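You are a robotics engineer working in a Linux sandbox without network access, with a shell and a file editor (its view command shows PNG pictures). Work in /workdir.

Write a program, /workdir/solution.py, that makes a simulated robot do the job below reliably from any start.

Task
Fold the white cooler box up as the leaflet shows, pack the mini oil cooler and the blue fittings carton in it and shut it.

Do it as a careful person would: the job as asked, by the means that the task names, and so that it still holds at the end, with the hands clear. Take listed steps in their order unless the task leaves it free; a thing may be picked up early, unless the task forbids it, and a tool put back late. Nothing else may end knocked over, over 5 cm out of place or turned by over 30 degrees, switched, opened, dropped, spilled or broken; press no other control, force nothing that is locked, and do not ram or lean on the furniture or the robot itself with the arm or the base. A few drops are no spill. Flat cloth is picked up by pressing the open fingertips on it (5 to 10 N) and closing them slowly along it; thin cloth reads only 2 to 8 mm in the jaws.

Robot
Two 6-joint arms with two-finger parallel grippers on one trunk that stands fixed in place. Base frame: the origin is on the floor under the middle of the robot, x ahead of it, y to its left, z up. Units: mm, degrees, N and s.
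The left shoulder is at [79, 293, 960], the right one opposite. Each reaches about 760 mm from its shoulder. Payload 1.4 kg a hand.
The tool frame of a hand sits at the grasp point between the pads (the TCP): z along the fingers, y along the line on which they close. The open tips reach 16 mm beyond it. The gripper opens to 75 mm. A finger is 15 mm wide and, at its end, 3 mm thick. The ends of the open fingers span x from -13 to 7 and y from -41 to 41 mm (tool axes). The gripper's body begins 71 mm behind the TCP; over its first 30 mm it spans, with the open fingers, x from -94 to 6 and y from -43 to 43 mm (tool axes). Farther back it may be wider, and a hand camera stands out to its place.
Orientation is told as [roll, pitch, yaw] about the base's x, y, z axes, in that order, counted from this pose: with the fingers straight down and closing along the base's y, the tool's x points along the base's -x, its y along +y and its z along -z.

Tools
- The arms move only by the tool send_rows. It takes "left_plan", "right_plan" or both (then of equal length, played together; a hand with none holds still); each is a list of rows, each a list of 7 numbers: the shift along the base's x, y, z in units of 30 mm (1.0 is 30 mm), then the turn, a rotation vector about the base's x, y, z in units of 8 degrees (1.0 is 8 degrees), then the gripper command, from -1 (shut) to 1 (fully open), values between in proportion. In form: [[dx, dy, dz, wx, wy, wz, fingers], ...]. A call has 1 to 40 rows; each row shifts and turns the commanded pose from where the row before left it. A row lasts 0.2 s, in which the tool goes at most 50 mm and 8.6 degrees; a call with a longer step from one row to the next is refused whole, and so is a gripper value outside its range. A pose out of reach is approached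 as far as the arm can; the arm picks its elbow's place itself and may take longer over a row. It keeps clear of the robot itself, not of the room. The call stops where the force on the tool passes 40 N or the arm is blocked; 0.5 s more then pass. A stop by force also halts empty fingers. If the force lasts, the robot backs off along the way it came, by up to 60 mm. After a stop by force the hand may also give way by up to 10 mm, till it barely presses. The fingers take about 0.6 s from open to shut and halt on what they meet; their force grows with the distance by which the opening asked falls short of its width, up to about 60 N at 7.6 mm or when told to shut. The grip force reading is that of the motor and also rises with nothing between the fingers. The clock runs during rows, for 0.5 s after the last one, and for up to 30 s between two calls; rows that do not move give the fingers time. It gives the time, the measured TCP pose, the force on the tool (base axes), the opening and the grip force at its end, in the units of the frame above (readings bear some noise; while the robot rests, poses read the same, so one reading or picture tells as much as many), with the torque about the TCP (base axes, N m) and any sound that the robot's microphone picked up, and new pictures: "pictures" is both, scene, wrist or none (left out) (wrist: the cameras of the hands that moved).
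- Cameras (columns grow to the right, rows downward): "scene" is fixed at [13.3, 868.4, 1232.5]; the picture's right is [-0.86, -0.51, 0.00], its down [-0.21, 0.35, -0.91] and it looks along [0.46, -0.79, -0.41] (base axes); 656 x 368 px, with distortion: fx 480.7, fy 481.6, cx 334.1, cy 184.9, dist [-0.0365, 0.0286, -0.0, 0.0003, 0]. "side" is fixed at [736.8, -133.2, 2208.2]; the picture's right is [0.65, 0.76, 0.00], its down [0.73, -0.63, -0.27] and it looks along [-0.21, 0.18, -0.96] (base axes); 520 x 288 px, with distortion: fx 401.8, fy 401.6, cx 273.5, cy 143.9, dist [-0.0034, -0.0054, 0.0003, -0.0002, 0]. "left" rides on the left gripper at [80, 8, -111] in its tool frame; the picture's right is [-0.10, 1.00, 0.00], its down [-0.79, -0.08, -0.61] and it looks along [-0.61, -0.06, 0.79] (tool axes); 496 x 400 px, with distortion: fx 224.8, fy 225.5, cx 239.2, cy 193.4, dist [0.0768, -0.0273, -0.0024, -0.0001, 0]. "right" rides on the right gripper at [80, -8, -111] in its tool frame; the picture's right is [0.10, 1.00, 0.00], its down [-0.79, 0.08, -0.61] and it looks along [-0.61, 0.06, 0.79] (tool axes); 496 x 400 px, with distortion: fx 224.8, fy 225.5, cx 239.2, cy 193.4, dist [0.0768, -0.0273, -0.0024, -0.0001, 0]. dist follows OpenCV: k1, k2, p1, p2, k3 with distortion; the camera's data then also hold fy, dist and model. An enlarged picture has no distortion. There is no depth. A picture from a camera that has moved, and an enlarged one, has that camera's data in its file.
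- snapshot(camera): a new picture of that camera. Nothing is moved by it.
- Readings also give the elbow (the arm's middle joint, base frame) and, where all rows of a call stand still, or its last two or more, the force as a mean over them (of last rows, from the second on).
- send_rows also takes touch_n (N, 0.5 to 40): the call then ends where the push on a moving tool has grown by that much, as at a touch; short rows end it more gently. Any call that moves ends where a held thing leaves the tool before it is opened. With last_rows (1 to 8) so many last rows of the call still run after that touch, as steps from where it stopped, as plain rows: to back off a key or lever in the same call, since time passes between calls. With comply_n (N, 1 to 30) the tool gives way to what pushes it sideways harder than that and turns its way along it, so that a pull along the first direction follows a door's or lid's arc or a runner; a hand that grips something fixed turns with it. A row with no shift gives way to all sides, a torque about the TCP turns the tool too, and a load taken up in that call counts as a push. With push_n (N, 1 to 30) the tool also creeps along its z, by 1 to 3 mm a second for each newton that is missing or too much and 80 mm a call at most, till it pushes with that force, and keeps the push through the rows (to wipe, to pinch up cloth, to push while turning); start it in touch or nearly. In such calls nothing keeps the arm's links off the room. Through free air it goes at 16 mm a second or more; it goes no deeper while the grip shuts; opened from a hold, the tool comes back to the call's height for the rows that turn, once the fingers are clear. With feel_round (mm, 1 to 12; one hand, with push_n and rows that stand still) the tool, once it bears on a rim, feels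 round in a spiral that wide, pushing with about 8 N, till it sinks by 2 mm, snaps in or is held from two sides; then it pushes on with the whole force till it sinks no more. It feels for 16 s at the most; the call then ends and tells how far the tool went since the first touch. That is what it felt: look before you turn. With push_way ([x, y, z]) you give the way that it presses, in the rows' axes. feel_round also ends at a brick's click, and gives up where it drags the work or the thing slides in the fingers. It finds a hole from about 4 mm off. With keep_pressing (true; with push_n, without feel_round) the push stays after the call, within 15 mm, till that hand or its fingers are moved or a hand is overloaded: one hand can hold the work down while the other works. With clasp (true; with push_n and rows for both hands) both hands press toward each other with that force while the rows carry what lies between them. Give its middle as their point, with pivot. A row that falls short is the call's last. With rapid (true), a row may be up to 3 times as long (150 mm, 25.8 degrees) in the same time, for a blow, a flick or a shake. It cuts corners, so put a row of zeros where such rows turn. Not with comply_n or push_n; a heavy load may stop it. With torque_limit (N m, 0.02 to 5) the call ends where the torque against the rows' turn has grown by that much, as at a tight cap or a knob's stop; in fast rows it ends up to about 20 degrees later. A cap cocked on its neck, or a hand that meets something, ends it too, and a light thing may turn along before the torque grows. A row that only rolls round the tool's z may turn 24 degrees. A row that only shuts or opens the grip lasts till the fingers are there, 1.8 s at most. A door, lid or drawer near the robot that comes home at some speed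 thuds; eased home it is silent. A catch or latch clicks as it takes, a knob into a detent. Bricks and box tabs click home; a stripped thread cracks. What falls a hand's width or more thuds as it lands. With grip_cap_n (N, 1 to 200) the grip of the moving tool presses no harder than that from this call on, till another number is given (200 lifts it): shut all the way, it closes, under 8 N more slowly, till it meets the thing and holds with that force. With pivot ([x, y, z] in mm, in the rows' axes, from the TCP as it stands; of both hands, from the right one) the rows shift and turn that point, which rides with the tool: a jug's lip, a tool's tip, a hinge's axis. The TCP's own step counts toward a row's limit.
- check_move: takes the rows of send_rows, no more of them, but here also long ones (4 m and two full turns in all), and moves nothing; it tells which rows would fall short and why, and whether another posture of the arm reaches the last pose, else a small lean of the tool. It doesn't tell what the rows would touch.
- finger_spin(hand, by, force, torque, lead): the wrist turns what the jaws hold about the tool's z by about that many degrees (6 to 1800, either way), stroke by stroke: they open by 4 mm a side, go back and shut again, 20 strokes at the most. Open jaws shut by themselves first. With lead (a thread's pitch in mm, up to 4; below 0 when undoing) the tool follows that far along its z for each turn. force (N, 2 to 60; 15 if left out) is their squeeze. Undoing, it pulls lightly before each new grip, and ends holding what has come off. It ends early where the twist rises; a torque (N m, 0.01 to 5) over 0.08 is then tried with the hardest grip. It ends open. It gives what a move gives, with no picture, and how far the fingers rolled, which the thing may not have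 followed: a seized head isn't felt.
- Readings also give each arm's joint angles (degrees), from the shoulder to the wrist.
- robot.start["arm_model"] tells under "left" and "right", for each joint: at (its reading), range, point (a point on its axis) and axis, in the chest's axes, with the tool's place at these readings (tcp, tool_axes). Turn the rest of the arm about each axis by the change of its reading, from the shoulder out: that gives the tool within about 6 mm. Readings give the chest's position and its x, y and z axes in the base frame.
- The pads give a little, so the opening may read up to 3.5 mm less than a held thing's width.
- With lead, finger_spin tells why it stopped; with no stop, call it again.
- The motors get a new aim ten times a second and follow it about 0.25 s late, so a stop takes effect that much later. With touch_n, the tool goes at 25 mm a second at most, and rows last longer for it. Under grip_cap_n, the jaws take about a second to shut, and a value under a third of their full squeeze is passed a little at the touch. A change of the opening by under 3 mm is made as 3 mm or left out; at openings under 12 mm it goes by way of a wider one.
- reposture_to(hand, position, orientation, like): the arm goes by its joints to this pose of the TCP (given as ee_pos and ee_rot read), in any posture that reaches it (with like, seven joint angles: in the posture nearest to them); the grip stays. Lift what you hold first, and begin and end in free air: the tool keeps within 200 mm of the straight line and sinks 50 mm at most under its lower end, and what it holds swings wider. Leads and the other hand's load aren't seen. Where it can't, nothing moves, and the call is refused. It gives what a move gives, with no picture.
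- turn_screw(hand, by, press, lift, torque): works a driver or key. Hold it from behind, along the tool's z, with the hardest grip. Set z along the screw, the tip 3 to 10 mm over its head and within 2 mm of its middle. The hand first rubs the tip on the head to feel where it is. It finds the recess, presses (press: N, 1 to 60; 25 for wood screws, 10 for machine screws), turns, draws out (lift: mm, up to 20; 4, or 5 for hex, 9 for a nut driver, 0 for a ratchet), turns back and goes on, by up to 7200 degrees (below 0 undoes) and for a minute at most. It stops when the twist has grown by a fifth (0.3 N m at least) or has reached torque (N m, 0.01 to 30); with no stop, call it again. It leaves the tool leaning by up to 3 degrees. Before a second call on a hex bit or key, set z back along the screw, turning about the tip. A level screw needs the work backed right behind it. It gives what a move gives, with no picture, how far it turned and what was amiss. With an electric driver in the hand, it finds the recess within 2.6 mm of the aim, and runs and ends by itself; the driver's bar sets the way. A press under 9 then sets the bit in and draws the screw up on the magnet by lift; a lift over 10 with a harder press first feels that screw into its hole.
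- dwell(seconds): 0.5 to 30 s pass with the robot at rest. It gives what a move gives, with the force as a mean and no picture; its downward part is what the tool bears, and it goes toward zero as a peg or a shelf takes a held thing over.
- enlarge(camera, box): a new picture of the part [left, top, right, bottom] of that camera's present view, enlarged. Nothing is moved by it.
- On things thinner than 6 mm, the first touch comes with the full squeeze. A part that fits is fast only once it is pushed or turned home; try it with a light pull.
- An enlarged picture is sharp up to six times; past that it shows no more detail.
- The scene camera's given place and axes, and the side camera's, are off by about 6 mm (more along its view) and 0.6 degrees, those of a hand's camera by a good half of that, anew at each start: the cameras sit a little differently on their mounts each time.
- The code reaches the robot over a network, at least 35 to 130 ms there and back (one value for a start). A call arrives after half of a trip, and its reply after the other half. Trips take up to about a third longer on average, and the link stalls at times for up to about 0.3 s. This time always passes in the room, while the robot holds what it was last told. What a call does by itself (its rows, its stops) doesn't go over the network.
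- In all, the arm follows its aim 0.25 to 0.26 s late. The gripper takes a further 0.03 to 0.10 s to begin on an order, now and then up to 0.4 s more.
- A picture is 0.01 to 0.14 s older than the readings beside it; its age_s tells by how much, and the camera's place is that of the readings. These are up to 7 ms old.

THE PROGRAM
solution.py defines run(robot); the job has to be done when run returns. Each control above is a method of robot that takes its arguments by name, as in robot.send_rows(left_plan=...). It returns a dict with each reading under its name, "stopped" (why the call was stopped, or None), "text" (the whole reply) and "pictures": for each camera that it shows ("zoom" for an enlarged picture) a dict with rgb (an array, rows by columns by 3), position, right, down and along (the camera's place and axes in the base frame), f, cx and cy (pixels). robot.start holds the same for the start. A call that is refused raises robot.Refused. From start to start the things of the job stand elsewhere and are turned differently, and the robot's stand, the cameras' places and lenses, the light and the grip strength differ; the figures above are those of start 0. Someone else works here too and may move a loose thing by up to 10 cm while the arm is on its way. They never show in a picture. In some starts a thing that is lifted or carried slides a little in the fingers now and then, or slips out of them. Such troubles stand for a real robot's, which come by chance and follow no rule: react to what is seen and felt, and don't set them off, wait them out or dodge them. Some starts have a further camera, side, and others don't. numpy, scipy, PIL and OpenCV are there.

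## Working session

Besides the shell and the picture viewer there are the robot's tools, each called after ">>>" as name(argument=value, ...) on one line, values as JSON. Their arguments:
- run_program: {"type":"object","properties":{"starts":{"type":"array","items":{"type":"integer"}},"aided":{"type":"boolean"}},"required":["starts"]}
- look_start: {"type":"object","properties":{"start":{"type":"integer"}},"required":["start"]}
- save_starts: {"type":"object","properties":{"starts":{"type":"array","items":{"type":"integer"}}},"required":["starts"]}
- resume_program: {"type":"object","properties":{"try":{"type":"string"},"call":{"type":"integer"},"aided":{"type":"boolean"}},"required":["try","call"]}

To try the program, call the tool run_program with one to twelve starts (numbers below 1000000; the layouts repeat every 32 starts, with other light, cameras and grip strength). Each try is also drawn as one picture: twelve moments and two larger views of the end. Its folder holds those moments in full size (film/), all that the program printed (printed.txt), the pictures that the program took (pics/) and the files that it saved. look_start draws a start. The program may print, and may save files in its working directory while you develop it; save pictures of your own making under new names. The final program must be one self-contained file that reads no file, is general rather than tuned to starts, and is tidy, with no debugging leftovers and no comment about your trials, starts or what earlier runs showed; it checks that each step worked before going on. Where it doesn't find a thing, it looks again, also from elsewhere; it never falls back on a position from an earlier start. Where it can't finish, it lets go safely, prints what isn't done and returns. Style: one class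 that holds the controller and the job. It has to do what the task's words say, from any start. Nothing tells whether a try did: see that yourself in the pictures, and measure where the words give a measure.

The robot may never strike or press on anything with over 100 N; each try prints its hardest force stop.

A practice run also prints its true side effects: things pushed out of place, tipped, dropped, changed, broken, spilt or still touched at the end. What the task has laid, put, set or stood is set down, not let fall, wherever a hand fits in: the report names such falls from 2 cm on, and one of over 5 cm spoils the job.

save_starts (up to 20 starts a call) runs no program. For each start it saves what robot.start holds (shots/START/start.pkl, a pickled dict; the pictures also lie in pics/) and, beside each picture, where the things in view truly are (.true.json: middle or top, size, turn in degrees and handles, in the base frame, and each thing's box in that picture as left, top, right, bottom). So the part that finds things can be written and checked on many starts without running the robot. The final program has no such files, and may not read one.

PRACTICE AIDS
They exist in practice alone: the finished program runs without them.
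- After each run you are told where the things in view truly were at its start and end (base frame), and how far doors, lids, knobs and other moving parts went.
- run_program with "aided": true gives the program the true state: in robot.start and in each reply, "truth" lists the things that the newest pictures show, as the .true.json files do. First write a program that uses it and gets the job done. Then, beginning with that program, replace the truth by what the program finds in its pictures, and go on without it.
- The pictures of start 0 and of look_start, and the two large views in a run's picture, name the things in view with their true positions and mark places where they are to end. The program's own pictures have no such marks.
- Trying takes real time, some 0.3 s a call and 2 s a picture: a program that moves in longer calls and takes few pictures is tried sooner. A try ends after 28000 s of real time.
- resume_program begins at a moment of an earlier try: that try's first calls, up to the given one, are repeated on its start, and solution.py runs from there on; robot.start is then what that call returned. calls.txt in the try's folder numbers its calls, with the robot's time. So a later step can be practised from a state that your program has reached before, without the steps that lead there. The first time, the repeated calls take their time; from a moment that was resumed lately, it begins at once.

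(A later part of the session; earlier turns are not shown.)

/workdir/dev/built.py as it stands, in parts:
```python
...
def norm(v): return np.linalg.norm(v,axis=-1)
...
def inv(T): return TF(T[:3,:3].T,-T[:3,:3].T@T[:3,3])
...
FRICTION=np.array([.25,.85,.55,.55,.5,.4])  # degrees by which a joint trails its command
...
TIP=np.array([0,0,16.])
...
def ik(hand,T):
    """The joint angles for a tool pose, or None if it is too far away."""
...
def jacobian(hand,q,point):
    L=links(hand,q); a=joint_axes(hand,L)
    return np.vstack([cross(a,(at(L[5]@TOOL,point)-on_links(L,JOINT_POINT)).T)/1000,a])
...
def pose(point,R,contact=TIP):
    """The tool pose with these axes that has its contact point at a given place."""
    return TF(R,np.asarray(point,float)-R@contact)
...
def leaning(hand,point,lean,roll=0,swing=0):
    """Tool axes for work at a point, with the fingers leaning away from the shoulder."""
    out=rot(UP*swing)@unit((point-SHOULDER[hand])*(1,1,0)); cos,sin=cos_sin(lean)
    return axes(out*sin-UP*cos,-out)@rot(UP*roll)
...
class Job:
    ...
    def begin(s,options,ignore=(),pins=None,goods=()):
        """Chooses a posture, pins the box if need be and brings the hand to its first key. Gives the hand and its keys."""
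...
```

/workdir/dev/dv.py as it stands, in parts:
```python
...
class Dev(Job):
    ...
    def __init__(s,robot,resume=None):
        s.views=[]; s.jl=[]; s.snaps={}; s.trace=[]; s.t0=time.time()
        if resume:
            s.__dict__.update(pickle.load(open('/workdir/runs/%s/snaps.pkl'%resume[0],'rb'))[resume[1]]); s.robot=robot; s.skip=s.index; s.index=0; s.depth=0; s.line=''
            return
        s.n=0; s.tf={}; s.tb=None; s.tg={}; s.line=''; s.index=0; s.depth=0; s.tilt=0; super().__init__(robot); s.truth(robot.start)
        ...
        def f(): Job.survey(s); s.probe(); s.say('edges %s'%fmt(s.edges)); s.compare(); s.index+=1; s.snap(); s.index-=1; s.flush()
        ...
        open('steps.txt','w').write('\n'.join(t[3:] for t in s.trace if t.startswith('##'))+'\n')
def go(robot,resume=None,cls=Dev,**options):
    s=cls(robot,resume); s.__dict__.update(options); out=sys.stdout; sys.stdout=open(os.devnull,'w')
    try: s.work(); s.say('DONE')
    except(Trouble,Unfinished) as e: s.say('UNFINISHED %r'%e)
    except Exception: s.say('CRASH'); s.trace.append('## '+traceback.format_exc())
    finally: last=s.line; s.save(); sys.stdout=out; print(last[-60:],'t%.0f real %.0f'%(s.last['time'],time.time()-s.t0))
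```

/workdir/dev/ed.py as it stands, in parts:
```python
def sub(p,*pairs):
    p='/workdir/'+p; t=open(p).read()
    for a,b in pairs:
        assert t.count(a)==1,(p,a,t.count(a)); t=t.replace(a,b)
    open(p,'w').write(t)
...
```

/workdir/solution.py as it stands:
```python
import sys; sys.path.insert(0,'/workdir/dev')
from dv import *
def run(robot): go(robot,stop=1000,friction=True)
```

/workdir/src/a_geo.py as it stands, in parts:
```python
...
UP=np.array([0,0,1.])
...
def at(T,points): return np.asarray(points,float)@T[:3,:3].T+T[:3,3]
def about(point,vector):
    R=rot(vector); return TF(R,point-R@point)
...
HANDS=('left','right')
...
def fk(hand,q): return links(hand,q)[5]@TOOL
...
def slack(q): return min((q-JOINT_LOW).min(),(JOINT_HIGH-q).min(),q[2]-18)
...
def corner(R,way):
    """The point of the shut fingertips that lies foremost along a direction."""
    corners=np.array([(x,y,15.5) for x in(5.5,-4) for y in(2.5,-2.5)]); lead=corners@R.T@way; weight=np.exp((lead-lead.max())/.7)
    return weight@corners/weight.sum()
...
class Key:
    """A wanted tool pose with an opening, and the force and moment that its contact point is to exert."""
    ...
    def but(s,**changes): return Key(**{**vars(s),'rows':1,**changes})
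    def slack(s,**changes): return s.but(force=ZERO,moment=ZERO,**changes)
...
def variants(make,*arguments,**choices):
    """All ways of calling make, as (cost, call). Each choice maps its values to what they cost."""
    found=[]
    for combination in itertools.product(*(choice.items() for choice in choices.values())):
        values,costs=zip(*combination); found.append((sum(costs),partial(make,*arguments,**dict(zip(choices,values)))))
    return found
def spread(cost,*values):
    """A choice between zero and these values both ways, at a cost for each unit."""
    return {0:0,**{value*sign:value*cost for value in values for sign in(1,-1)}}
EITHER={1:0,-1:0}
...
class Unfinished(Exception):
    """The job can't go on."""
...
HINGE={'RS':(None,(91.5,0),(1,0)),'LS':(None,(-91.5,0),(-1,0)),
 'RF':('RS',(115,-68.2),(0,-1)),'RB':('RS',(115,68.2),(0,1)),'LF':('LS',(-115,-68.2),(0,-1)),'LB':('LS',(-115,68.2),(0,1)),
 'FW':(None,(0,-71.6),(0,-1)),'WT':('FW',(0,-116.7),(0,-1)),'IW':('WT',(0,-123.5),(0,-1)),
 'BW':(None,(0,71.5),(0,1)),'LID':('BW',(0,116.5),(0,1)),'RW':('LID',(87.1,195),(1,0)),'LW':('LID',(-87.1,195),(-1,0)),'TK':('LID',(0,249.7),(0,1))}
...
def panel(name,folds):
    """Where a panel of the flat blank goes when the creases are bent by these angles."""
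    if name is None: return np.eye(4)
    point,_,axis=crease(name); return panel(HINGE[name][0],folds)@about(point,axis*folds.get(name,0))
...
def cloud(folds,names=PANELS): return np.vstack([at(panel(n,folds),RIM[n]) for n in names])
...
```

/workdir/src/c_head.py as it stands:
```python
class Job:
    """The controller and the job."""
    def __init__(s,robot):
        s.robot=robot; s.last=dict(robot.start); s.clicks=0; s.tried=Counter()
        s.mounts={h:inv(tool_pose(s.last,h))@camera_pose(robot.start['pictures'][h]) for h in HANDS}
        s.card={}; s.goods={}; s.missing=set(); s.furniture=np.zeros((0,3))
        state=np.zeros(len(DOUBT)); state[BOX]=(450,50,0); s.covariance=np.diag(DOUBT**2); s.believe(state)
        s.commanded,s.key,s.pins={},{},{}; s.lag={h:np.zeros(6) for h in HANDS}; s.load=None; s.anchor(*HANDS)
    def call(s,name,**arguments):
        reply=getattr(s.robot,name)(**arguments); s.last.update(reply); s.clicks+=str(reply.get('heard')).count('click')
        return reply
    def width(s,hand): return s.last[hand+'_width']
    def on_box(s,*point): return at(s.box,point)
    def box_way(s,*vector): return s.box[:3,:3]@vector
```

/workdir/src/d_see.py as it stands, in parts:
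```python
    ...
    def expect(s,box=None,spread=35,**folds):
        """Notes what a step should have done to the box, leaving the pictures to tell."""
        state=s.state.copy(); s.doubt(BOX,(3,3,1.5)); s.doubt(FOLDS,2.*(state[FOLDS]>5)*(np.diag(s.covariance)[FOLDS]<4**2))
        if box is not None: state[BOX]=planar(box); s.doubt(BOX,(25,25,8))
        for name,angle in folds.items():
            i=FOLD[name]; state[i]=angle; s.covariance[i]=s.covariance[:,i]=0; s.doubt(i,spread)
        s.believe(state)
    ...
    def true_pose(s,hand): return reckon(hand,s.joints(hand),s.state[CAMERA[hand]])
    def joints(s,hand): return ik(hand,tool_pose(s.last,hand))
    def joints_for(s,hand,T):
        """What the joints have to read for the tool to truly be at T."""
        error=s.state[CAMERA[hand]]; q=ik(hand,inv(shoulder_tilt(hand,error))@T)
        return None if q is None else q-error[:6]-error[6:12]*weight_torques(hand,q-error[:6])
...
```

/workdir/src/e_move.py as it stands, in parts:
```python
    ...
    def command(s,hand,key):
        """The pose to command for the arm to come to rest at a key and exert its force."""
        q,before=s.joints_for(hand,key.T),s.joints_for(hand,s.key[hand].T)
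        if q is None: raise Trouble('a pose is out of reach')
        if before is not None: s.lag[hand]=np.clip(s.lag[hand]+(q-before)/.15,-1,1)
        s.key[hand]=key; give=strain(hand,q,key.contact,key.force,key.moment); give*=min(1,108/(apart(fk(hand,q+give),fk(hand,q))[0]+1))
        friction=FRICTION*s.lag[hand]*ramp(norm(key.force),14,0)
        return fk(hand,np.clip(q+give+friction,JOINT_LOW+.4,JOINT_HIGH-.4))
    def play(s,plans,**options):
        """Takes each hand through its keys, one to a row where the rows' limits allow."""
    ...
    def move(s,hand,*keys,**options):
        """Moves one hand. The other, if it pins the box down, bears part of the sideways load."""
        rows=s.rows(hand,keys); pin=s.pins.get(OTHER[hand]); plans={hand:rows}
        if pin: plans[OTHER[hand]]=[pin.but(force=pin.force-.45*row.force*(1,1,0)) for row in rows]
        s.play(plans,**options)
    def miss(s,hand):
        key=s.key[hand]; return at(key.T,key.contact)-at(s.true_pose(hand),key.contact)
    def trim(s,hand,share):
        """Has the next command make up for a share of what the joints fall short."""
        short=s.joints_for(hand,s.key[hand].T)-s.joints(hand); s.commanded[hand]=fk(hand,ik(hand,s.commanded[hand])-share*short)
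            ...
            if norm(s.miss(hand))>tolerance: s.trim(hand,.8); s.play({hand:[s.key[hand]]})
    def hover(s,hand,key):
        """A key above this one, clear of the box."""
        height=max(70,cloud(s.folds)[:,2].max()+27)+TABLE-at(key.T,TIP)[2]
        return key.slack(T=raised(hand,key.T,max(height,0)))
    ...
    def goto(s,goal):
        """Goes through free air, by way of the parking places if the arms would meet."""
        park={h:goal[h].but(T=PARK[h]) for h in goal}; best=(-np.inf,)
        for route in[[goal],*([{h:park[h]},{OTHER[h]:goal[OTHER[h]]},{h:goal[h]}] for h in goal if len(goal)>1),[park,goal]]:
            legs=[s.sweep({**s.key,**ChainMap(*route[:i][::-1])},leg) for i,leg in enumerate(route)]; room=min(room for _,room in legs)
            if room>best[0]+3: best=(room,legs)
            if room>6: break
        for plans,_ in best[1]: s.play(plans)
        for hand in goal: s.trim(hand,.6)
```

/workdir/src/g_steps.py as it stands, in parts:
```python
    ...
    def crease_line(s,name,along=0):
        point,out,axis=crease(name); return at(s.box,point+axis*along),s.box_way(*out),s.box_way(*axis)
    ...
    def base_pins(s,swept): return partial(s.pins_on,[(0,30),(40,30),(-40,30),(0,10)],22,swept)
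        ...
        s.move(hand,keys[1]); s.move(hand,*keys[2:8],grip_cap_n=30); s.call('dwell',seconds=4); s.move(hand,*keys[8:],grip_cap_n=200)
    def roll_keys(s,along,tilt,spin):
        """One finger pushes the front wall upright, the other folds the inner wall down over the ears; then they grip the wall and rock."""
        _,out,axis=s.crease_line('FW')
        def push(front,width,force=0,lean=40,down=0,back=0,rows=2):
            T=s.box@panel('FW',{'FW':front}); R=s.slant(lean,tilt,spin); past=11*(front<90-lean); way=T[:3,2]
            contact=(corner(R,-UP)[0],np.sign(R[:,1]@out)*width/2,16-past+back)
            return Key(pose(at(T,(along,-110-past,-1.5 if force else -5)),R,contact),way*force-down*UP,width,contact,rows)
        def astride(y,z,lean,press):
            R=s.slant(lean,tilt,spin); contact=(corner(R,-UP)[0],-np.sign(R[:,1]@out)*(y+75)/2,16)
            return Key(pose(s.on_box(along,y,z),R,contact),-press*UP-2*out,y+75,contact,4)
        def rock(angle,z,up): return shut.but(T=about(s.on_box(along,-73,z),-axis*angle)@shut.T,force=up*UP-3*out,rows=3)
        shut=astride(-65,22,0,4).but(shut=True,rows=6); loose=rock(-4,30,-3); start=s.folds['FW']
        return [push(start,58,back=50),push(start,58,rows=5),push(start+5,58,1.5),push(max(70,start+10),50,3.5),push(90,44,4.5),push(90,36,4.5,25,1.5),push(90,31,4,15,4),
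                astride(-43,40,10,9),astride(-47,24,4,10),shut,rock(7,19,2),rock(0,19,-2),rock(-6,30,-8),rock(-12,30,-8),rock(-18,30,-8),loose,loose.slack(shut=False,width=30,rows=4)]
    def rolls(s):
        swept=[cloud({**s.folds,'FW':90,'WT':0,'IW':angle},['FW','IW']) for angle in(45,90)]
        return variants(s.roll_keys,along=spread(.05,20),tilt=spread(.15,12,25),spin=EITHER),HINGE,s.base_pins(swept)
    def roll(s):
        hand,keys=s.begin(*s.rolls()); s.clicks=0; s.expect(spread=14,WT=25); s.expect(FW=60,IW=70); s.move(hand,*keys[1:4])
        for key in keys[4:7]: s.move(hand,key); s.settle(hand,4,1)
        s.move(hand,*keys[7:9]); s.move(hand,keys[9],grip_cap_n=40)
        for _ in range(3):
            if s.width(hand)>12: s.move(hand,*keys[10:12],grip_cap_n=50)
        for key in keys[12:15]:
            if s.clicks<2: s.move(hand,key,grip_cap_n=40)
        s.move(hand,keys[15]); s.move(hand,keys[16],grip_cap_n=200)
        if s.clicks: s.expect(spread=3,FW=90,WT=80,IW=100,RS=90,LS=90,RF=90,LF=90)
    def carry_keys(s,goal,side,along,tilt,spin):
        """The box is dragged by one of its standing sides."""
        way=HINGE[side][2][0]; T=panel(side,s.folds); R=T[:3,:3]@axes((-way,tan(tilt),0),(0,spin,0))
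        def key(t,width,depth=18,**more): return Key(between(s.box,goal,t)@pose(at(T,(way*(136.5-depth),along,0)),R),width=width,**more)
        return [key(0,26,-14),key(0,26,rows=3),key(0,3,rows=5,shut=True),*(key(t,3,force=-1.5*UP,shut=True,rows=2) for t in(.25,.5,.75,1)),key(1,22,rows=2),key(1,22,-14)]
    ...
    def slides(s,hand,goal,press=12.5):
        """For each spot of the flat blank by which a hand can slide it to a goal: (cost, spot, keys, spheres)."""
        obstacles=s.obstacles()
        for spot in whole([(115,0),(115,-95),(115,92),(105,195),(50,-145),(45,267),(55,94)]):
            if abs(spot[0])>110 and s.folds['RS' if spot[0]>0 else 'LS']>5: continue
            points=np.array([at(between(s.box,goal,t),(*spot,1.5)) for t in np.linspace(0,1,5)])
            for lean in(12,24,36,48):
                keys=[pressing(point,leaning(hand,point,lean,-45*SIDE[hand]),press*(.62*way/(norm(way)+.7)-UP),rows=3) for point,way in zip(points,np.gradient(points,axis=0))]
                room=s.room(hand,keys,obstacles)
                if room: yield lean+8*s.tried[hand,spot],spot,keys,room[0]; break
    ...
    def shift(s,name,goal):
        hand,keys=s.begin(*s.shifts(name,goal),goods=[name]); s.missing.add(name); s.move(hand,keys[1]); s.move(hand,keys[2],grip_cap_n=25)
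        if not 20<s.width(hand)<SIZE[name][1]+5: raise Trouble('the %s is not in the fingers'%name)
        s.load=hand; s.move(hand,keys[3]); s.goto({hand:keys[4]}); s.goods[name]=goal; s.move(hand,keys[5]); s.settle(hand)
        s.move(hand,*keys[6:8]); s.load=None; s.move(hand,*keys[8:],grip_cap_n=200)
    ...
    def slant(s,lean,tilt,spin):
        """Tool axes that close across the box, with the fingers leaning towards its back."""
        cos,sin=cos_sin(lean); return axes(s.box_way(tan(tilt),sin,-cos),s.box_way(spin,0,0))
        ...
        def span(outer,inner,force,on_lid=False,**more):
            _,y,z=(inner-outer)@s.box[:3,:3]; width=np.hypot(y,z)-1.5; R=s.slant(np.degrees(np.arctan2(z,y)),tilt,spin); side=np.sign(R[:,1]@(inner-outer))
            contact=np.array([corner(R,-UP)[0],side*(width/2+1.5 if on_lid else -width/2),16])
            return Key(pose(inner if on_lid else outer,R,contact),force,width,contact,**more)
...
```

```bash
cd /workdir && cat > dev/e4.py <<'E'
import sys,numpy as np
sys.path.insert(0,'dev')
from built import *
rng=np.random.default_rng(0); P=np.array([400,-60,760.]); q0=ik('right',pose(P,leaning('right',P,30))); J=jacobian('right',q0,TIP)[:3]*np.pi/180*1000
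def trial(rule,sg):
    Ft=FRICTION*rng.uniform(.6,1.3,6); gt=rng.normal(0,sg,6)*[.5,1,1,1,.7,.7]; S=dict(g=np.zeros(6),lag=np.zeros(6),F=FRICTION.copy(),P=[np.diag([.35**2,(.25*f)**2]) for f in FRICTION]); q=np.zeros(6); want=np.zeros(6)
    def go(step):
        nonlocal q,want
        want=want+step; S['lag']=np.clip(S['lag']+step/.15,-1,1); c=want+S['g']+S['F']*S['lag']-gt; q=np.clip(q,c-Ft,c+Ft); return want-q
    e=go(rng.normal(0,20,6)); S['g']+=.6*e; e=go(rng.normal(0,4,6)); n=0
    for k in range(4):
        if norm(J@e)>1.5: rule(S,e); n+=1; e=go(np.zeros(6))
    a=norm(J@e); e=go(rng.normal(0,4,6)); return a,norm(J@e),n
def v0(S,e): S['g']+=.8*e
def flip(k,share,always=0):
    def r(S,e):
        S['lag']=np.clip(S['lag']+e/k,-1,1); S['g']+=share*e*np.maximum(always,(S['lag']*np.sign(e)>.99))
    return r
def both(k,sg,sf):
    def r(S,e):
        S['F']+=sf*e*S['lag']; S['g']+=sg*e; S['lag']=np.clip(S['lag']+e/k,-1,1)
    return r
for sg in(.2,.5):
  for name,r in [('v0',v0),('none',lambda S,e:0),('flip.1',flip(.1,.8)),('flip.2',flip(.2,.8)),('flip.3',flip(.3,.7)),('flipall.2',flip(.2,.5,1)),('flipall.3',flip(.3,.4,1)),('both.1',both(.1,.5,.5)),('both.05',both(.05,.5,.5)),('both.15',both(.15,.45,.45)),('both.15b',both(.15,.4,.3)),('both.1b',both(.1,.4,.4))]:
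    R=np.array([trial(r,sg) for _ in range(1500)]); print(sg,name.ljust(10),'settled %.1f/%.1f next %.1f/%.1f calls %.1f'%(R[:,0].mean(),np.percentile(R[:,0],95),R[:,1].mean(),np.percentile(R[:,1],95),R[:,2].mean()))
E
OMP_NUM_THREADS=1 python3 dev/e4.py
```

```text
0.2 v0         settled 1.3/2.8 next 3.9/10.8 calls 1.8
0.2 none       settled 2.1/4.7 next 2.1/4.5 calls 2.5
0.2 flip.1     settled 1.5/4.1 next 2.0/4.4 calls 1.4
0.2 flip.2     settled 1.2/3.5 next 1.9/4.5 calls 1.3
0.2 flip.3     settled 1.2/2.6 next 2.0/4.4 calls 1.4
0.2 flipall.2  settled 1.1/2.0 next 1.9/4.4 calls 1.2
0.2 flipall.3  settled 1.2/2.5 next 2.0/4.4 calls 1.4
0.2 both.1     settled 0.8/1.4 next 1.4/3.6 calls 0.7
0.2 both.05    settled 0.7/1.4 next 1.4/3.5 calls 0.7
0.2 both.15    settled 0.9/1.4 next 1.5/3.8 calls 0.8
0.2 both.15b   settled 0.9/1.5 next 1.6/3.7 calls 0.9
0.2 both.1b    settled 0.9/1.4 next 1.5/3.6 calls 0.8
0.5 v0         settled 1.5/3.2 next 4.9/12.9 calls 2.4
0.5 none       settled 3.1/6.8 next 3.0/6.2 calls 3.3
0.5 flip.1     settled 1.5/4.1 next 2.0/4.5 calls 1.8
0.5 flip.2     settled 1.3/3.6 next 2.1/4.7 calls 1.7
0.5 flip.3     settled 1.2/2.7 next 2.1/4.7 calls 2.0
0.5 flipall.2  settled 1.1/1.9 next 2.0/4.5 calls 1.7
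0.5 flipall.3  settled 1.2/2.1 next 2.0/4.5 calls 2.0
0.5 both.1     settled 0.8/1.4 next 1.7/4.3 calls 1.2
0.5 both.05    settled 0.7/1.4 next 1.7/4.4 calls 1.2
0.5 both.15    settled 0.9/1.4 next 1.8/4.6 calls 1.4
0.5 both.15b   settled 1.0/1.5 next 1.8/4.5 calls 1.4
0.5 both.1b    settled 0.9/1.4 next 1.8/4.5 calls 1.2
```

```bash
cd /workdir && cat runs/053_start10/solution.py | cut -c1-250; cut -c1-200 runs/053_start10/printed.txt | tail -n 32
```

```text
import sys; sys.path.insert(0,'/workdir/dev')
from aid import *
def run(robot):
    s=Aid(robot); s.resume('052_start10',144)
    try:
        h='right'; k=s.key[h]; _,u,e=s.hinge('FW'); p=s.P((20,-73,30))
        k2=k.but(T=about(p,-e*14*np.sign(cross(-e,-u)[2]))@k.T,F=-3*UP,rows=3)
        s.move(h,k2); s.show('back',h)
        s.move(h,k2.but(F=Z3,shut=False,w=30,rows=4),grip_cap_n=200); s.show('open',h)
        s.rise(*H); s.show('up')
        s.call('snapshot',camera='right')
    except Trouble as e: print('TROUBLE',e)
    finally: s.save()
145 t310 back r[ 21.1 -64.6 18.6] F[ 2 0 -0] w9 LS90 RS90 LF90 RF90 LB87 RB87 FW90 WT80 IW101 B374,57,741,-1,0
146 t311 open r[ 19.2 -68 19.5] F[ 0 -1 0] w30 LS90 RS90 LF90 RF90 LB87 RB87 FW90 WT79 IW100 B374,57,741,-1,0
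147 t313 up LS90 RS90 LF90 RF90 LB87 RB87 FW90 WT79 IW100 B374,57,742,-1,0
```

```bash
cd /workdir && for r in 050 051 052; do echo "== $r"; sed -n 5,30p runs/${r}_start10/solution.py | cut -c1-220; cut -c1-150 runs/${r}_start10/printed.txt | sed -E 's/ LB[0-9]+ RB[0-9]+//; s/LS[0-9]+ RS[0-9]+ //' | tail -n 16; done
```

```text
== 050
    try:
        h='right'; K=[o[2] for o in s.rolls() if o[1]==h and o[2].args==(20,0,1)][0]()
        for k in K[8:10]: s.move(h,k); s.show('down',h)
        k=K[10]; w=k.w
        k=k.but(T=k.T@TF(None,(0,-np.sign(k.off[1])*(w-10)/2,0)),off=k.off*(1,6.5/abs(k.off[1]),1),w=10,rows=7)
        s.move(h,k.but(shut=False,rows=6),grip_cap_n=40); s.show('closing',h)
        s.move(h,k); s.show('shut',h); print(s.last['text'][-300:])
        s.move(h,k.but(F=-14*UP,rows=3)); s.show('press',h)
        s.move(h,k.but(F=Z3,rows=2),k.but(F=Z3,shut=False,w=26,rows=4),grip_cap_n=200); s.show('open',h)
        s.call('snapshot',camera='right')
    except Trouble as e: print('TROUBLE',e)
    finally: s.save()
134 t292 down r[ 20.8 -40.8 42.4] F[ 3 2 -8] w33 LF97 RF97 FW91 WT63 IW37 B373,59,741,0,0
135 t294 down r[ 20.6 -44.8 20.4] F[ 2 0 -7] w28 LF92 RF92 FW90 WT98 IW44 B373,59,741,0,0
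136 t296 closing r[ 20.5 -56.8 18 ] F[ 3 3 -2] w19 LF90 RF90 FW89 WT98 IW60 B373,59,741,0,0
137 t298 shut r[ 20.5 -56.8 18 ] F[ 2 3 -3] w19 LF90 RF90 FW89 WT98 IW60 B373,59,741,0,0
.2, 56.6, 87.2, 36.5]
right_elbow: [254.2, -154.0, 1102.0]
left joints allow a turn about the tool's z of: [130.0, -120.0]
right joints allow a turn about the tool's z of: [80.0, -160.0]
chest position: [-0.3, -0.1, 960.2]
chest axes: [[1.0, 0.0, 0.0003], [0.0, 1.0, 0.0001], [-0.0003, -0.0001, 1.0]]
138 t299 press r[ 21.5 -58.6 17 ] F[ -1 -1 -13] w19 LF90 RF90 FW89 WT97 IW61 B373,59,741,0,0
139 t301 open r[ 22.1 -59.4 21.8] F[-0 -0 -2] w26 LF90 RF90 FW88 WT96 IW54 B373,59,741,0,0
== 051
    try:
        h='right'; k=s.key[h]; _,u,e=s.hinge('FW'); p=s.P((20,-73,19))
        for lam in(6,12,18,24):
            k2=k.but(T=about(p,-e*lam*np.sign(cross(-e,-u)[2]))@k.T,F=2*UP-3*u,shut=True,rows=3)
            s.move(h,k2,grip_cap_n=50); s.show('rock %d'%lam,h)
        s.move(h,k.but(shut=True,F=-3*u-2*UP,rows=4)); s.show('back',h)
        s.move(h,k.but(shut=True,F=-3*u-16*UP,rows=4)); s.show('press',h)
        s.move(h,k.but(F=Z3,shut=True,rows=2),k.but(F=Z3,shut=False,w=26,rows=4),grip_cap_n=200); s.show('open',h)
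        s.call('snapshot',camera='right')
    except Trouble as e: print('TROUBLE',e)
    finally: s.save()
137 t297 rock 6 r[ 20.9 -59.1 21.9] F[-0 -0 4] w11 LF90 RF90 FW89 WT72 IW102 B373,59,741,0,0
138 t299 rock 12 r[ 21.4 -61.9 22.5] F[-6 -5 2] w12 LF90 RF90 FW90 WT68 IW108 B373,58,741,-1,0
139 t300 rock 18 r[ 21.2 -62.5 23.7] F[-1 -5 3] w14 LF90 RF90 FW89 WT58 IW112 B373,57,741,-1,0
140 t301 rock 24 r[ 21 -62.2 25.7] F[-2 -5 0] w16 LF90 RF90 FW89 WT44 IW119 B373,57,741,-1,0
141 t303 back r[ 18.9 -62.7 21.3] F[ 3 3 -0] w8 LF90 RF90 FW90 WT65 IW115 B373,57,741,-1,0
142 t304 press r[ 19.5 -63.9 19.5] F[ 1 2 -14] w8 LF90 RF90 FW90 WT65 IW115 B373,57,741,-1,0
143 t307 open r[ 21.4 -62.6 25.6] F[-1 -1 -1] w26 LF89 RF89 FW87 WT66 IW84 B373,57,741,-1,0
== 052
    try:
        h='right'; k=s.key[h]; _,u,e=s.hinge('FW'); p=s.P((20,-73,30))
        for lam in(-6,-12,-18,-24):
            k2=k.but(T=about(p,-e*lam*np.sign(cross(-e,-u)[2]))@k.T,F=-8*UP-3*u,shut=True,rows=3)
            s.move(h,k2,grip_cap_n=40); s.show('rock %d'%lam,h); print([ (k,v) for k,v in s.last.items() if 'left' not in k and 'right' not in k and k not in('text','truth','pictures','arm_model') and 'chest' not in k])
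        s.move(h,k2.but(F=Z3,shut=True,rows=2),k2.but(F=Z3,shut=False,w=30,rows=4),grip_cap_n=200); s.show('open',h)
        s.call('snapshot',camera='right')
    except Trouble as e: print('TROUBLE',e)
    finally: s.save()
142 t305 rock -6 r[ 20.3 -61 19.7] F[ 3 6 -6] w10 LF90 RF90 FW91 WT68 IW112 B373,57,741,-1,0
[('stopped', None), ('time', 304.6)]
143 t306 rock -12 r[ 20.6 -61.1 18.6] F[ 3 7 -6] w12 LF90 RF90 FW91 WT77 IW103 B374,57,741,-1,0
[('stopped', None), ('time', 306.3)]
   SOUND heard click, click
144 t308 rock -18 r[ 21.4 -61.5 18.2] F[-3 3 -8] w14 LF90 RF90 FW91 WT80 IW101 B374,57,741,-1,0
[('stopped', None), ('time', 307.9), ('heard', 'click, click')]
TROUBLE a pose is out of reach
```

```bash
cd /workdir && cat > /tmp/p1.py <<'E'
import sys; sys.path.insert(0,'dev')
from ed import *
sub('src/c_head.py',("s.lag={h:np.zeros(6) for h in HANDS};","s.lag={h:np.zeros(6) for h in HANDS}; s.trail=dict.fromkeys(HANDS,FRICTION);"))
sub('src/e_move.py',("friction=FRICTION*s.lag[hand]","friction=s.trail[hand]*s.lag[hand]"),("        for hand in goal: s.trim(hand,.6)","        for hand in goal: s.trail[hand]=(s.trail[hand]+FRICTION)/2; s.trim(hand)"))
span('src/e_move.py',"    def trim(s,hand,share):","    def hover(s,hand,key):",'''    def trim(s,hand):
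        """Has the commands make up for half of what the joints fall short, and gives the other half."""
        half=(s.joints_for(hand,s.key[hand].T)-s.joints(hand))/2; s.commanded[hand]=fk(hand,ik(hand,s.commanded[hand])-half)
        return half
    def settle(s,hand,tolerance=1.5,tries=2):
        """Brings a hand to its key; what it misses is put down in equal parts to the joints' offsets and to their friction."""
        for _ in range(tries):
            if norm(s.miss(hand))<tolerance: return
            half,lag=s.trim(hand),s.lag[hand]; s.trail[hand]=np.clip(s.trail[hand]+half*lag,.3*FRICTION,1.8*FRICTION); s.lag[hand]=np.clip(lag+half/.05,-1,1)
            s.play({hand:[s.key[hand]]})
''')
span('src/g_steps.py',"    def roll_keys(s,along,tilt,spin):","    def carry_keys(",'''    def roll_keys(s,along,tilt,spin):
        """One fingertip pushes the inner wall up, over and down, with the other behind the front wall; then they grip the double wall and rock."""
        _,out,axis=s.crease_line('FW'); front,inner=s.folds['FW'],s.folds['WT']+s.folds['IW']
        def key(point,lean,width,force,rows):
            R=s.slant(lean,tilt,spin); contact=(corner(R,-UP)[0],-np.sign(R[:,1]@out)*(width/2+1.5),16)
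            return Key(pose(point,R,contact),force,width,contact,rows)
        def push(wall,flap,force,lean=38,width=37,back=0,rows=3):
            top=max(s.folds['WT'],2.5*force); T=s.box@panel('IW',{'FW':max(wall,front),'WT':top,'IW':max(flap,inner)-top})
            return key(at(T,(along,-148.5,-1.5-back)),lean,width,T[:3,2]*force,rows)
        def astride(y,z,lean,press): return key(s.on_box(along,y,z),lean,y+73,-press*UP-2*out,4)
        def rock(angle,z,up): return shut.but(T=about(s.on_box(along,-73,z),-axis*angle)@shut.T,force=up*UP-3*out,rows=3)
        shut=astride(-63,22,0,4).but(shut=True,rows=6); loose=rock(-4,30,-3); free=loose.slack(shut=False,width=32,rows=4)
        return [push(0,0,0,back=14),push(front+4,inner+2,.6),push(55,68,1.8),push(76,80,3.2),push(91,88,4.5,28,33),astride(-44,47,18,7),
                astride(-43,38,10,9),astride(-47,24,4,10),shut,rock(7,19,2),rock(0,19,-2),rock(-6,30,-8),rock(-12,30,-8),rock(-18,30,-8),loose,free,free.but(T=shift(UP*55)@free.T,rows=4)]
    def rolls(s):
        swept=[cloud({**s.folds,'FW':90,'WT':0,'IW':angle},['FW','IW']) for angle in(60,90)]
        return variants(s.roll_keys,along=spread(.05,20),tilt=spread(.15,12,25),spin=EITHER),HINGE,s.base_pins(swept)
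    def roll(s):
        hand,keys=s.begin(*s.rolls()); s.clicks=0; s.expect(spread=12,WT=12); s.expect(FW=60,IW=70)
        for key in keys[1:8]: s.move(hand,key)
        s.move(hand,keys[8],grip_cap_n=40)
        for _ in range(3):
            if s.width(hand)>12: s.move(hand,*keys[9:11],grip_cap_n=50)
        for key in keys[11:14]:
            if s.clicks<2: s.move(hand,key,grip_cap_n=40)
        s.move(hand,keys[14]); s.move(hand,*keys[15:],grip_cap_n=200)
        if s.clicks: s.expect(spread=3,FW=90,WT=80,IW=100,RS=90,LS=90,RF=90,LF=90)
''')
sub('src/g_steps.py',("press*(.62*way","press*(.56*way"))
sub('dev/dv.py',("s.robot=robot; s.skip=s.index;","s.robot=robot; s.__dict__.setdefault('trail',dict.fromkeys(HANDS,FRICTION)); s.friction=False; s.skip=s.index;"),
("def go(robot,resume=None,cls=Dev,**options):\n","""def go(robot,resume=None,cls=Dev,**options):
    if resume and isinstance(resume[-1],str):
        import glob
        resume=[(f.split('/')[-2],n) for r in resume for f in glob.glob('/workdir/runs/%s_*/snaps.pkl'%r) for n,v in pickle.load(open(f,'rb')).items() if abs(v['last']['time']-robot.start['time'])<.3 and norm(np.subtract(v['last']['right_ee_pos'],robot.start['right_ee_pos']))<2][-1]
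    options['stop']=options.get('stop',999)+robot.start['time']
"""))
E
python3 /tmp/p1.py && python3 dev/build.py && cat dev/ed.py && grep -n "s.trim" src/*.py | cut -c1-120; cat > solution.py <<'E'
import sys; sys.path.insert(0,'/workdir/dev')
from dv import *
def run(robot): go(robot,resume=['067'],stop=420)
E
for s in 10:294 1:320 2:349 5:352; do grep -E "^${s#*:} " runs/067_start${s%:*}/calls.txt; done; OMP_NUM_THREADS=1 timeout 400 python3 dev/dry2.py 10 2>&1 | cut -c1-260 | tail -n 12
```

```text
def sub(p,*pairs):
    p='/workdir/'+p; t=open(p).read()
    for a,b in pairs:
        assert t.count(a)==1,(p,a,t.count(a)); t=t.replace(a,b)
    open(p,'w').write(t)
def span(p,start,end,new):
    p='/workdir/'+p; t=open(p).read(); assert t.count(start)==1,(start,t.count(start)); a=t.index(start); b=t.index(end,a+1) if end else len(t); open(p,'w').write(t[:a]+new+t[b:])
src/e_move.py:53:            half,lag=s.trim(hand),s.lag[hand]; s.trail[hand]=np.clip(s.trail[hand]+half*lag,.3*FRICTION
src/e_move.py:97:        for hand in goal: s.trail[hand]=(s.trail[hand]+FRICTION)/2; s.trim(hand)
294 447.6 s snapshot
320 493.6 s snapshot
349 531.2 s snapshot
352 538.5 s snapshot
10: >(350, 0, -60) >(370, 80, -100) >(350, 0, -60) slide nipRS:R2 turnRS:R2 >(428, 0, -46) carry:R1 nipLS:R2 turnLS:R4 >(355, 45, 2) carry:L0 earRF:R0 earLF:R4 earLB:L4 earRB:L0 nipIW:R0 hoistIW:R7 roll:R1 shiftmi:R4 shiftbl:R0 >(528, 70, 54) carry:L1 nipRW:L0
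```

>>> resume_program(try="067_start10", call=294, aided=true)

```text
start 10: the program ran to its end; ended at 883 s after 263 calls; force stops 0; side effects: none; picture: runs/068_start10/film.png
truly, at the start (base frame, mm): white cooler box middle [433.0, -16.0, 741.0], turned -72.0 degrees; mini oil cooler middle [583.0, -263.0, 753.0], turned 40.0 degrees; white cooler box inside top [435.0, -15.0, 743.0], turned -72.0 degrees; blue fittings carton middle [413.0, -254.0, 753.0], turned 122.0 degrees; folded blue t-shirt middle [482.0, 516.0, 769.0], turned -89.0 degrees; folded blue t-shirt middle [490.0, 507.0, 749.0], turned -91.0 degrees; white cooler box right front ear middle [377.0, -154.0, 741.0], turned to -0.0 degrees (shut 90.0, open 0.0); white cooler box inner wall middle [295.0, -61.0, 741.0], turned to 0.0 degrees (shut 90.0, open 0.0); white cooler box wall top middle [319.0, -53.0, 741.0], turned to -0.0 degrees (shut 90.0, open 0.0); white cooler box right side middle [469.0, -124.0, 741.0], turned to 0.0 degrees (shut 90.0, open 0.0); white cooler box front wall middle [344.0, -45.0, 741.0], turned to -0.0 degrees (shut 90.0, open 0.0); white cooler box left side middle [397.0, 93.0, 741.0], turned to 0.0 degrees (shut 90.0, open 0.0); white cooler box left back ear middle [486.0, 122.0, 741.0], turned to 0.0 degrees (shut 90.0, open 0.0); white cooler box left front ear middle [306.0, 62.0, 741.0], turned to -0.0 degrees (shut 90.0, open 0.0); white cooler box right back ear middle [558.0, -94.0, 741.0], turned to 0.0 degrees (shut 90.0, open 0.0); white cooler box left lid wing middle [577.0, 142.0, 741.0], turned to 0.0 degrees (shut 90.0, open 0.0)
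truly, at the end (base frame, mm): white cooler box middle [356.0, 44.0, 741.0], turned 5.0 degrees; mini oil cooler middle [583.0, -263.0, 753.0], turned 40.0 degrees; white cooler box inside top [356.0, 46.0, 743.0], turned 5.0 degrees; blue fittings carton middle [413.0, -254.0, 753.0], turned 122.0 degrees; white cooler box inner wall middle [363.0, -35.0, 792.0], turned to 74.0 degrees (shut 90.0, open 0.0); white cooler box wall top middle [364.0, -55.0, 781.0], turned to 32.5 degrees (shut 90.0, open 0.0); white cooler box front wall middle [363.0, -41.0, 760.0], turned to 52.7 degrees (shut 90.0, open 0.0); white cooler box right front ear middle [427.0, -20.0, 767.0], turned to 87.7 degrees (shut 90.0, open 0.0); white cooler box left back ear middle [282.0, 107.0, 767.0], turned to 87.3 degrees (shut 90.0, open 0.0); white cooler box right back ear middle [419.0, 119.0, 767.0], turned to 85.9 degrees (shut 90.0, open 0.0); white cooler box left front ear middle [296.0, -31.0, 767.0], turned to 87.7 degrees (shut 90.0, open 0.0); white cooler box back wall middle [349.0, 138.0, 742.0], turned to 0.3 degrees (shut 90.0, open 0.0); white cooler box left side middle [262.0, 36.0, 764.0], turned to 83.2 degrees (shut 90.0, open 0.0); white cooler box right side middle [450.0, 52.0, 764.0], turned to 83.7 degrees (shut 90.0, open 0.0); white cooler box lid middle [341.0, 226.0, 742.0], turned to -0.3 degrees (shut 90.0, open 0.0); white cooler box left lid wing middle [237.0, 221.0, 742.0], turned to 0.1 degrees (shut 90.0, open 0.0)
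truly, parts that move: white cooler box right front ear turns from 90 (shut) to 0 (open) degrees: -0 at the start, -11 to 151.7 on the way, 87.7 at the end; white cooler box inner wall turns from 90 (shut) to 0 (open) degrees: 0 at the start, 0 to 124.4 on the way, 74 at the end; white cooler box wall top turns from 90 (shut) to 0 (open) degrees: -0 at the start, -6.1 to 61.5 on the way, 32.5 at the end; white cooler box right side turns from 90 (shut) to 0 (open) degrees: 0 at the start, 0 to 141.4 on the way, 83.7 at the end; white cooler box front wall turns from 90 (shut) to 0 (open) degrees: -0 at the start, -0.6 to 91.2 on the way, 52.7 at the end; white cooler box left side turns from 90 (shut) to 0 (open) degrees: 0 at the start, 0 to 140.4 on the way, 83.2 at the end; white cooler box left back ear turns from 90 (shut) to 0 (open) degrees: 0 at the start, -9.1 to 152 on the way, 87.3 at the end; white cooler box left front ear turns from 90 (shut) to 0 (open) degrees: -0 at the start, -8.8 to 151.7 on the way, 87.7 at the end
 UNFINISHED Unfinished('stop') t883 real 790
```

```bash
cd /workdir && cat > dev/st.sh <<'E'
#!/bin/bash
sed -E 's/ [lr](9[0-9]|8[0-9])\b//g; s/ e-?[0-9],-?[0-9],-?[0-9]\b//g; s/stopped in row [0-9]+ //g' /workdir/runs/$1/steps.txt | cut -c1-${2:-210}
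E
cat > dev/tr.sh <<'E'
#!/bin/bash
# tr.sh RUN a b [hand to drop]
awk -v a=$2 -v b=$3 '$1>=a&&$1<=b' /workdir/runs/$1/trace.txt | sed -E "s/ ${4:-x} want [^F]*F[^ ]* w[0-9.]*//" | cut -c1-170
E
chmod +x dev/*.sh; dev/st.sh 068_start10; dev/tr.sh 068_start10 295 325 l
```

```text
 >375,40,-52 >360,135,-85 roll:R(20,0,-1) r66 l68 r53 B353,42,3 IW71-30 WT32-23 FW52-2 RESCUE [323 t488]
 roll:R(0,0,-1) l58 r79 l66 r67 B353,42,4 IW71+6 WT10+3 FW52-29 RESCUE [352 t539]
 roll:R(0,25,-1) l63 r62 r54 B354,43,4 IW73-33 WT32-23 RESCUE [380 t584]
 roll:R(-20,25,-1) l77 r64 l71 r74 B354,43,4 IW72+15 WT10+9 FW53-43 RESCUE [411 t637]
 roll:R(-20,0,-1) r77 r37! r73 B355,43,4 IW73+60 WT32-15 FW53-22 RESCUE [441 t690]
 roll:R(20,12,-1) l71 l66 r67 B355,42,4 IW73-26 WT9-0 FW42-23 RESCUE [471 t732]
 roll:R(-20,12,-1) l68 r73 r68 l70 B355,43,4 IW74-64 WT32-24 FW53-0 RESCUE [502 t788]
 roll:R(0,12,-1) l74 r79 l69 r69 B355,43,4 IW73-25 WT9-0 FW53-37 RESCUE [531 t840]
 roll:R(20,25,-1) r79 r51 B356,44,5 IW74-32 WT32-23 RESCUE [557 t883]
 UNFINISHED Unfinished('stop')
295 t455 r want 20,-136,105 at 25,-136,112 F1,-0,-1 w37.4 |  B352,43,3 t0
298 t457 |  B352,43,3 t0
299 t458 |  B352,43,3 t0
300 t458 |  B352,43,3 t0
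301 t460 |  B352,43,3 t0
302 t462 r want 20,-137,46 at 23,-136,51 F1,0,-1 w37.4 |  B352,43,3 t0
303 t462 r want 20,-137,46 at 19,-137,46 F0,-1,-1 w37.4 |  B352,43,3 t0
305 t464 r want 20,-137,46 at 18,-137,45 F1,0,-0 w37.4 |  B352,43,3 t0
306 t465 r want 20,-137,46 at 20,-137,47 F1,1,1 w37.4 |  B352,43,3 t0
307 t466 r want 20,-118,52 at 23,-118,55 F-1,1,-1 w37.4 | IW52 FW31 B352,43,3 t0
308 t467 r want 20,-89,65 at 22,-89,64 F1,1,-0 w37.2 | IW58 WT6 FW56 B352,42,3 t0
309 t468 r want 20,-61,62 at 22,-66,61 F1,2,-2 w37.4 | IW72 WT8 FW73 B352,42,3 t0
310 t469 r want 20,-44,54 at 22,-51,52 F0,1,-4 w34.5 | RF89 IW84 WT11 FW87 LF89 B352,42,3 t0
311 t471 r want 20,-44,47 at 22,-46,45 F1,3,-4 w30.4 | RF91 IW95 WT13 FW91 LF91 B352,42,3 t0
312 t473 r want 20,-43,38 at 22,-42,33 F2,3,-6 w28.1 | RF90 IW115 FW90 LF90 B352,42,3 t0
313 t474 r want 20,-47,24 at 22,-44,27 F1,2,-10 w27.0 | IW118 WT18 B352,42,3 t0
314 t476 r want 20,-63,22 at 22,-56,26 F1,3,-4 w17.9 | IW123 WT30 RS86 LS86 B352,42,3 t0
315 t479 r want 20,-63,22 at 23,-59,26 F1,2,-3 w8.3 | WT54 RS87 LS87 B352,42,3 t0
316 t480 r want 20,-64,21 at 23,-60,24 F3,6,-8 w8.8 | IW121 WT58 B352,42,3 t0
317 t481 r want 20,-65,20 at 23,-61,23 F3,8,-8 w10.5 | IW120 WT60 B352,42,4 t0
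318 t482 r want 20,-66,19 at 23,-61,22 F3,9,-8 w12.4 |  B352,43,4 t0
319 t484 r want 20,-64,21 at 23,-59,25 F-1,3,-3 w8.8 | IW120 WT59 B352,43,4 t0
320 t486 r want 20,-64,76 at 22,-61,78 F0,1,1 w32.5 | RF88 IW71 WT32 RS84 FW52 LS83 LF88 B352,43,4 t0
321 t488 r want 20,-64,97 at 21,-62,99 F1,-0,0 w32.5 |  B353,42,3 t0
324 t504 r want -0,-86,98 at 1,-86,99 F-3,-1,0 w37.4 |  B353,42,3 t0
```

```bash
cd /workdir && dev/tr.sh 068_start10 334 351 l; dev/tr.sh 068_start10 366 378 l
```

```text
334 t513 r want -0,-75,54 at -4,-76,54 F-0,-0,-1 w37.6 | IW73 WT33 FW54 B353,42,3 t0
335 t514 r want -0,-75,55 at -4,-76,53 F1,1,-2 w37.6 | IW74 B353,42,3 t0
336 t516 r want 0,-56,52 at -4,-61,50 F4,1,-3 w37.6 | RF98 IW77 WT35 FW70 LS85 LF101 B353,42,3 t0
337 t517 r want 0,-43,46 at -3,-50,45 F4,1,-6 w34.7 | RF114 RS90 FW84 LS91 LF117 B353,42,3 t0
338 t518 r want 0,-44,47 at -3,-47,45 F2,3,-5 w28.7 | RF89 RS84 LS92 B353,42,3 t0
339 t520 r want 0,-43,38 at -3,-45,44 F1,3,-11 w28.7 |  B353,42,3 t0
340 t522 r want -0,-47,24 at -3,-46,42 F1,3,-16 w27.4 | IW86 WT27 FW87 B353,42,3 t0
341 t524 r want -0,-63,22 at -3,-52,42 F1,5,-12 w24.0 | RF96 IW112 WT-1 FW91 B353,42,3 t0
342 t525 r want -0,-63,22 at -2,-53,44 F2,5,-9 w19.6 | RF95 IW118 WT-6 LF115 B353,42,3 t0
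343 t527 r want -0,-63,22 at -3,-55,45 F1,6,-12 w16.7 |  B353,42,3 t0
344 t529 r want -0,-63,22 at -2,-55,46 F3,5,-12 w14.3 | IW114 WT-2 B353,42,3 t0
345 t530 r want 0,-64,21 at -2,-55,45 F2,4,-16 w14.6 | IW109 WT4 B353,42,3 t0
346 t531 r want -0,-65,20 at -2,-55,45 F1,3,-17 w15.0 | RF96 IW105 WT9 B353,42,3 t0
347 t532 r want 0,-66,19 at -2,-54,45 F0,3,-17 w15.0 | IW101 WT13 B353,42,3 t0
348 t534 r want 0,-64,21 at -1,-53,50 F0,-0,-10 w0.0 | RF92 IW87 WT29 LS85 LF93 B353,42,3 t0
349 t536 r want 0,-64,76 at -1,-62,78 F0,2,1 w32.0 | RF86 IW71 WT10 FW52 LS83 LF86 B353,42,3 t0
350 t539 r want 0,-64,97 at -1,-63,98 F0,0,1 w32.0 |  B353,42,4 t0
366 t564 r want 0,-80,59 at -0,-79,58 F-0,0,-1 w37.1 |  B353,42,4 t0
367 t565 r want 0,-59,58 at -1,-64,52 F0,2,-2 w37.1 | IW92 WT18 FW69 B353,42,4 t0
368 t566 r want -0,-44,53 at -1,-53,46 F1,1,-4 w34.2 | RF88 IW95 WT20 FW82 LS86 LF97 B353,42,4 t0
369 t568 r want 0,-44,47 at -4,-47,41 F0,1,-3 w28.2 | IW101 WT21 RS85 FW84 LS85 LF89 B353,42,4 t0
370 t569 r want -0,-43,38 at -6,-44,30 F1,1,-3 w28.4 | IW111 WT25 RS86 FW88 LS86 B353,42,4 t0
371 t571 r want -0,-47,24 at -8,-45,16 F-0,1,-3 w25.7 | IW122 WT30 FW90 B353,42,4 t0
372 t574 r want -0,-63,22 at -7,-60,14 F1,-0,1 w8.7 | WT56 RS87 LS87 B353,42,4 t0
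373 t575 r want -0,-64,21 at -8,-61,13 F2,5,-5 w9.0 | IW121 WT59 B353,42,4 t0
374 t576 r want -0,-65,20 at -8,-61,13 F1,9,-5 w11.2 | IW119 WT60 B353,42,4 t0
375 t578 r want -0,-66,19 at -7,-62,13 F2,10,-6 w14.3 | IW118 WT61 B354,42,4 t1
376 t580 r want -0,-64,21 at -6,-60,13 F0,3,2 w9.2 | IW120 WT59 B354,42,4 t0
377 t582 r want -0,-64,76 at 1,-59,77 F-0,0,1 w31.6 | RF88 IW73 WT32 RS84 FW53 LS83 LF88 B354,43,4 t0
378 t584 r want -0,-64,95 at -0,-60,94 F0,-0,1 w31.6 |  B354,43,4 t0
```

```bash
cd /workdir && cat > solution.py <<'E'
import sys; sys.path.insert(0,'/workdir/dev')
from dv import *
class X(Dev):
    def roll(s):
        hand,keys=s.begin(*s.rolls()); s.clicks=0
        s.move(hand,*keys[1:8]); s.move(hand,keys[8],grip_cap_n=40); shut=keys[8]; _,out,axis=s.crease_line('FW')
        def rock(angle,z,up): return shut.but(T=about(s.on_box(20,-73,z),-axis*angle)@shut.T,force=up*UP-3*out,rows=3)
        def do(tag,k,**o):
            if s.clicks<2:
                s.move(hand,k,**o); R=inv(s.box)@s.true_pose(hand); s.trace[-1]+=' %s lean%.1f wt%.1f g%.0f'%(tag,np.degrees(np.arctan2(R[1,2],-R[2,2])),s.tf['WT'],s.last[hand+'_grip_force'])
        do('60',rock(0,30,-4),grip_cap_n=200)
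        for a in(8,0,-8,-16,-24,-30,-16,0,8,-8,-24,0): do('a%d'%a,rock(a,35,-8))
        for a in(0,10,-10,10,-10,-24,0): do('D%d'%a,rock(a,35,-22))
        do('20',rock(0,30,-4),grip_cap_n=18)
        for a in(0,10,-10,10,-10,-24,0): do('L%d'%a,rock(a,35,-26))
        raise Unfinished('x')
def run(robot): go(robot,resume=['067'],cls=X)
E
```

```text
(no output)
```

>>> resume_program(try="067_start10", call=294, aided=true)

```text
start 10: the program ran to its end; ended at 539 s after 62 calls; force stops 0; side effects: parcel is still touched; parcel front is still touched; parcel inner is still touched; picture: runs/069_start10/film.png
truly, at the start (base frame, mm): white cooler box middle [433.0, -16.0, 741.0], turned -72.0 degrees; mini oil cooler middle [583.0, -263.0, 753.0], turned 40.0 degrees; white cooler box inside top [435.0, -15.0, 743.0], turned -72.0 degrees; blue fittings carton middle [413.0, -254.0, 753.0], turned 122.0 degrees; folded blue t-shirt middle [482.0, 516.0, 769.0], turned -89.0 degrees; folded blue t-shirt middle [490.0, 507.0, 749.0], turned -91.0 degrees; white cooler box right front ear middle [377.0, -154.0, 741.0], turned to -0.0 degrees (shut 90.0, open 0.0); white cooler box inner wall middle [295.0, -61.0, 741.0], turned to 0.0 degrees (shut 90.0, open 0.0); white cooler box wall top middle [319.0, -53.0, 741.0], turned to -0.0 degrees (shut 90.0, open 0.0); white cooler box right side middle [469.0, -124.0, 741.0], turned to 0.0 degrees (shut 90.0, open 0.0); white cooler box front wall middle [344.0, -45.0, 741.0], turned to -0.0 degrees (shut 90.0, open 0.0); white cooler box left side middle [397.0, 93.0, 741.0], turned to 0.0 degrees (shut 90.0, open 0.0); white cooler box left back ear middle [486.0, 122.0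, 741.0], turned to 0.0 degrees (shut 90.0, open 0.0); white cooler box left front ear middle [306.0, 62.0, 741.0], turned to -0.0 degrees (shut 90.0, open 0.0); white cooler box right back ear middle [558.0, -94.0, 741.0], turned to 0.0 degrees (shut 90.0, open 0.0); white cooler box left lid wing middle [577.0, 142.0, 741.0], turned to 0.0 degrees (shut 90.0, open 0.0)
truly, at the end (base frame, mm): white cooler box middle [350.0, 51.0, 741.0], turned 4.0 degrees; mini oil cooler middle [583.0, -263.0, 753.0], turned 40.0 degrees; white cooler box inside top [350.0, 53.0, 743.0], turned 4.0 degrees; blue fittings carton middle [413.0, -254.0, 753.0], turned 122.0 degrees; white cooler box front wall middle [355.0, -20.0, 764.0], turned to 90.6 degrees (shut 90.0, open 0.0); white cooler box inner wall middle [355.0, -14.0, 768.0], turned to 120.6 degrees (shut 90.0, open 0.0); white cooler box wall top middle [355.0, -17.0, 788.0], turned to 57.5 degrees (shut 90.0, open 0.0); white cooler box right front ear middle [419.0, -13.0, 765.0], turned to 90.0 degrees (shut 90.0, open 0.0); white cooler box back wall middle [344.0, 145.0, 742.0], turned to 0.2 degrees (shut 90.0, open 0.0); white cooler box left front ear middle [291.0, -21.0, 765.0], turned to 90.0 degrees (shut 90.0, open 0.0); white cooler box left back ear middle [279.0, 116.0, 765.0], turned to 87.4 degrees (shut 90.0, open 0.0); white cooler box right back ear middle [413.0, 126.0, 765.0], turned to 86.0 degrees (shut 90.0, open 0.0); white cooler box left side middle [258.0, 45.0, 764.0], turned to 87.8 degrees (shut 90.0, open 0.0); white cooler box right side middle [443.0, 57.0, 764.0], turned to 87.8 degrees (shut 90.0, open 0.0); white cooler box lid middle [338.0, 234.0, 742.0], turned to -0.1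 degrees (shut 90.0, open 0.0); white cooler box left lid wing middle [234.0, 230.0, 742.0], turned to 0.1 degrees (shut 90.0, open 0.0)
truly, parts that move: white cooler box right front ear turns from 90 (shut) to 0 (open) degrees: -0 at the start, -0 to 90.3 on the way, 90 at the end; white cooler box inner wall turns from 90 (shut) to 0 (open) degrees: 0 at the start, 0 to 125.4 on the way, 120.6 at the end; white cooler box wall top turns from 90 (shut) to 0 (open) degrees: -0 at the start, -0 to 62.3 on the way, 57.5 at the end; white cooler box right side turns from 90 (shut) to 0 (open) degrees: 0 at the start, 0 to 88.1 on the way, 87.8 at the end; white cooler box front wall turns from 90 (shut) to 0 (open) degrees: -0 at the start, -0 to 90.7 on the way, 90.6 at the end; white cooler box left side turns from 90 (shut) to 0 (open) degrees: 0 at the start, 0 to 88.1 on the way, 87.8 at the end; white cooler box left back ear turns from 90 (shut) to 0 (open) degrees: 0 at the start, 0 to 87.5 on the way, 87.4 at the end; white cooler box left front ear turns from 90 (shut) to 0 (open) degrees: -0 at the start, -0 to 90.3 on the way, 90 at the end
 roll:R(0,0,-1) l17! r71 r44 UNFINISHED Unfinished('x') t539 real 174
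```

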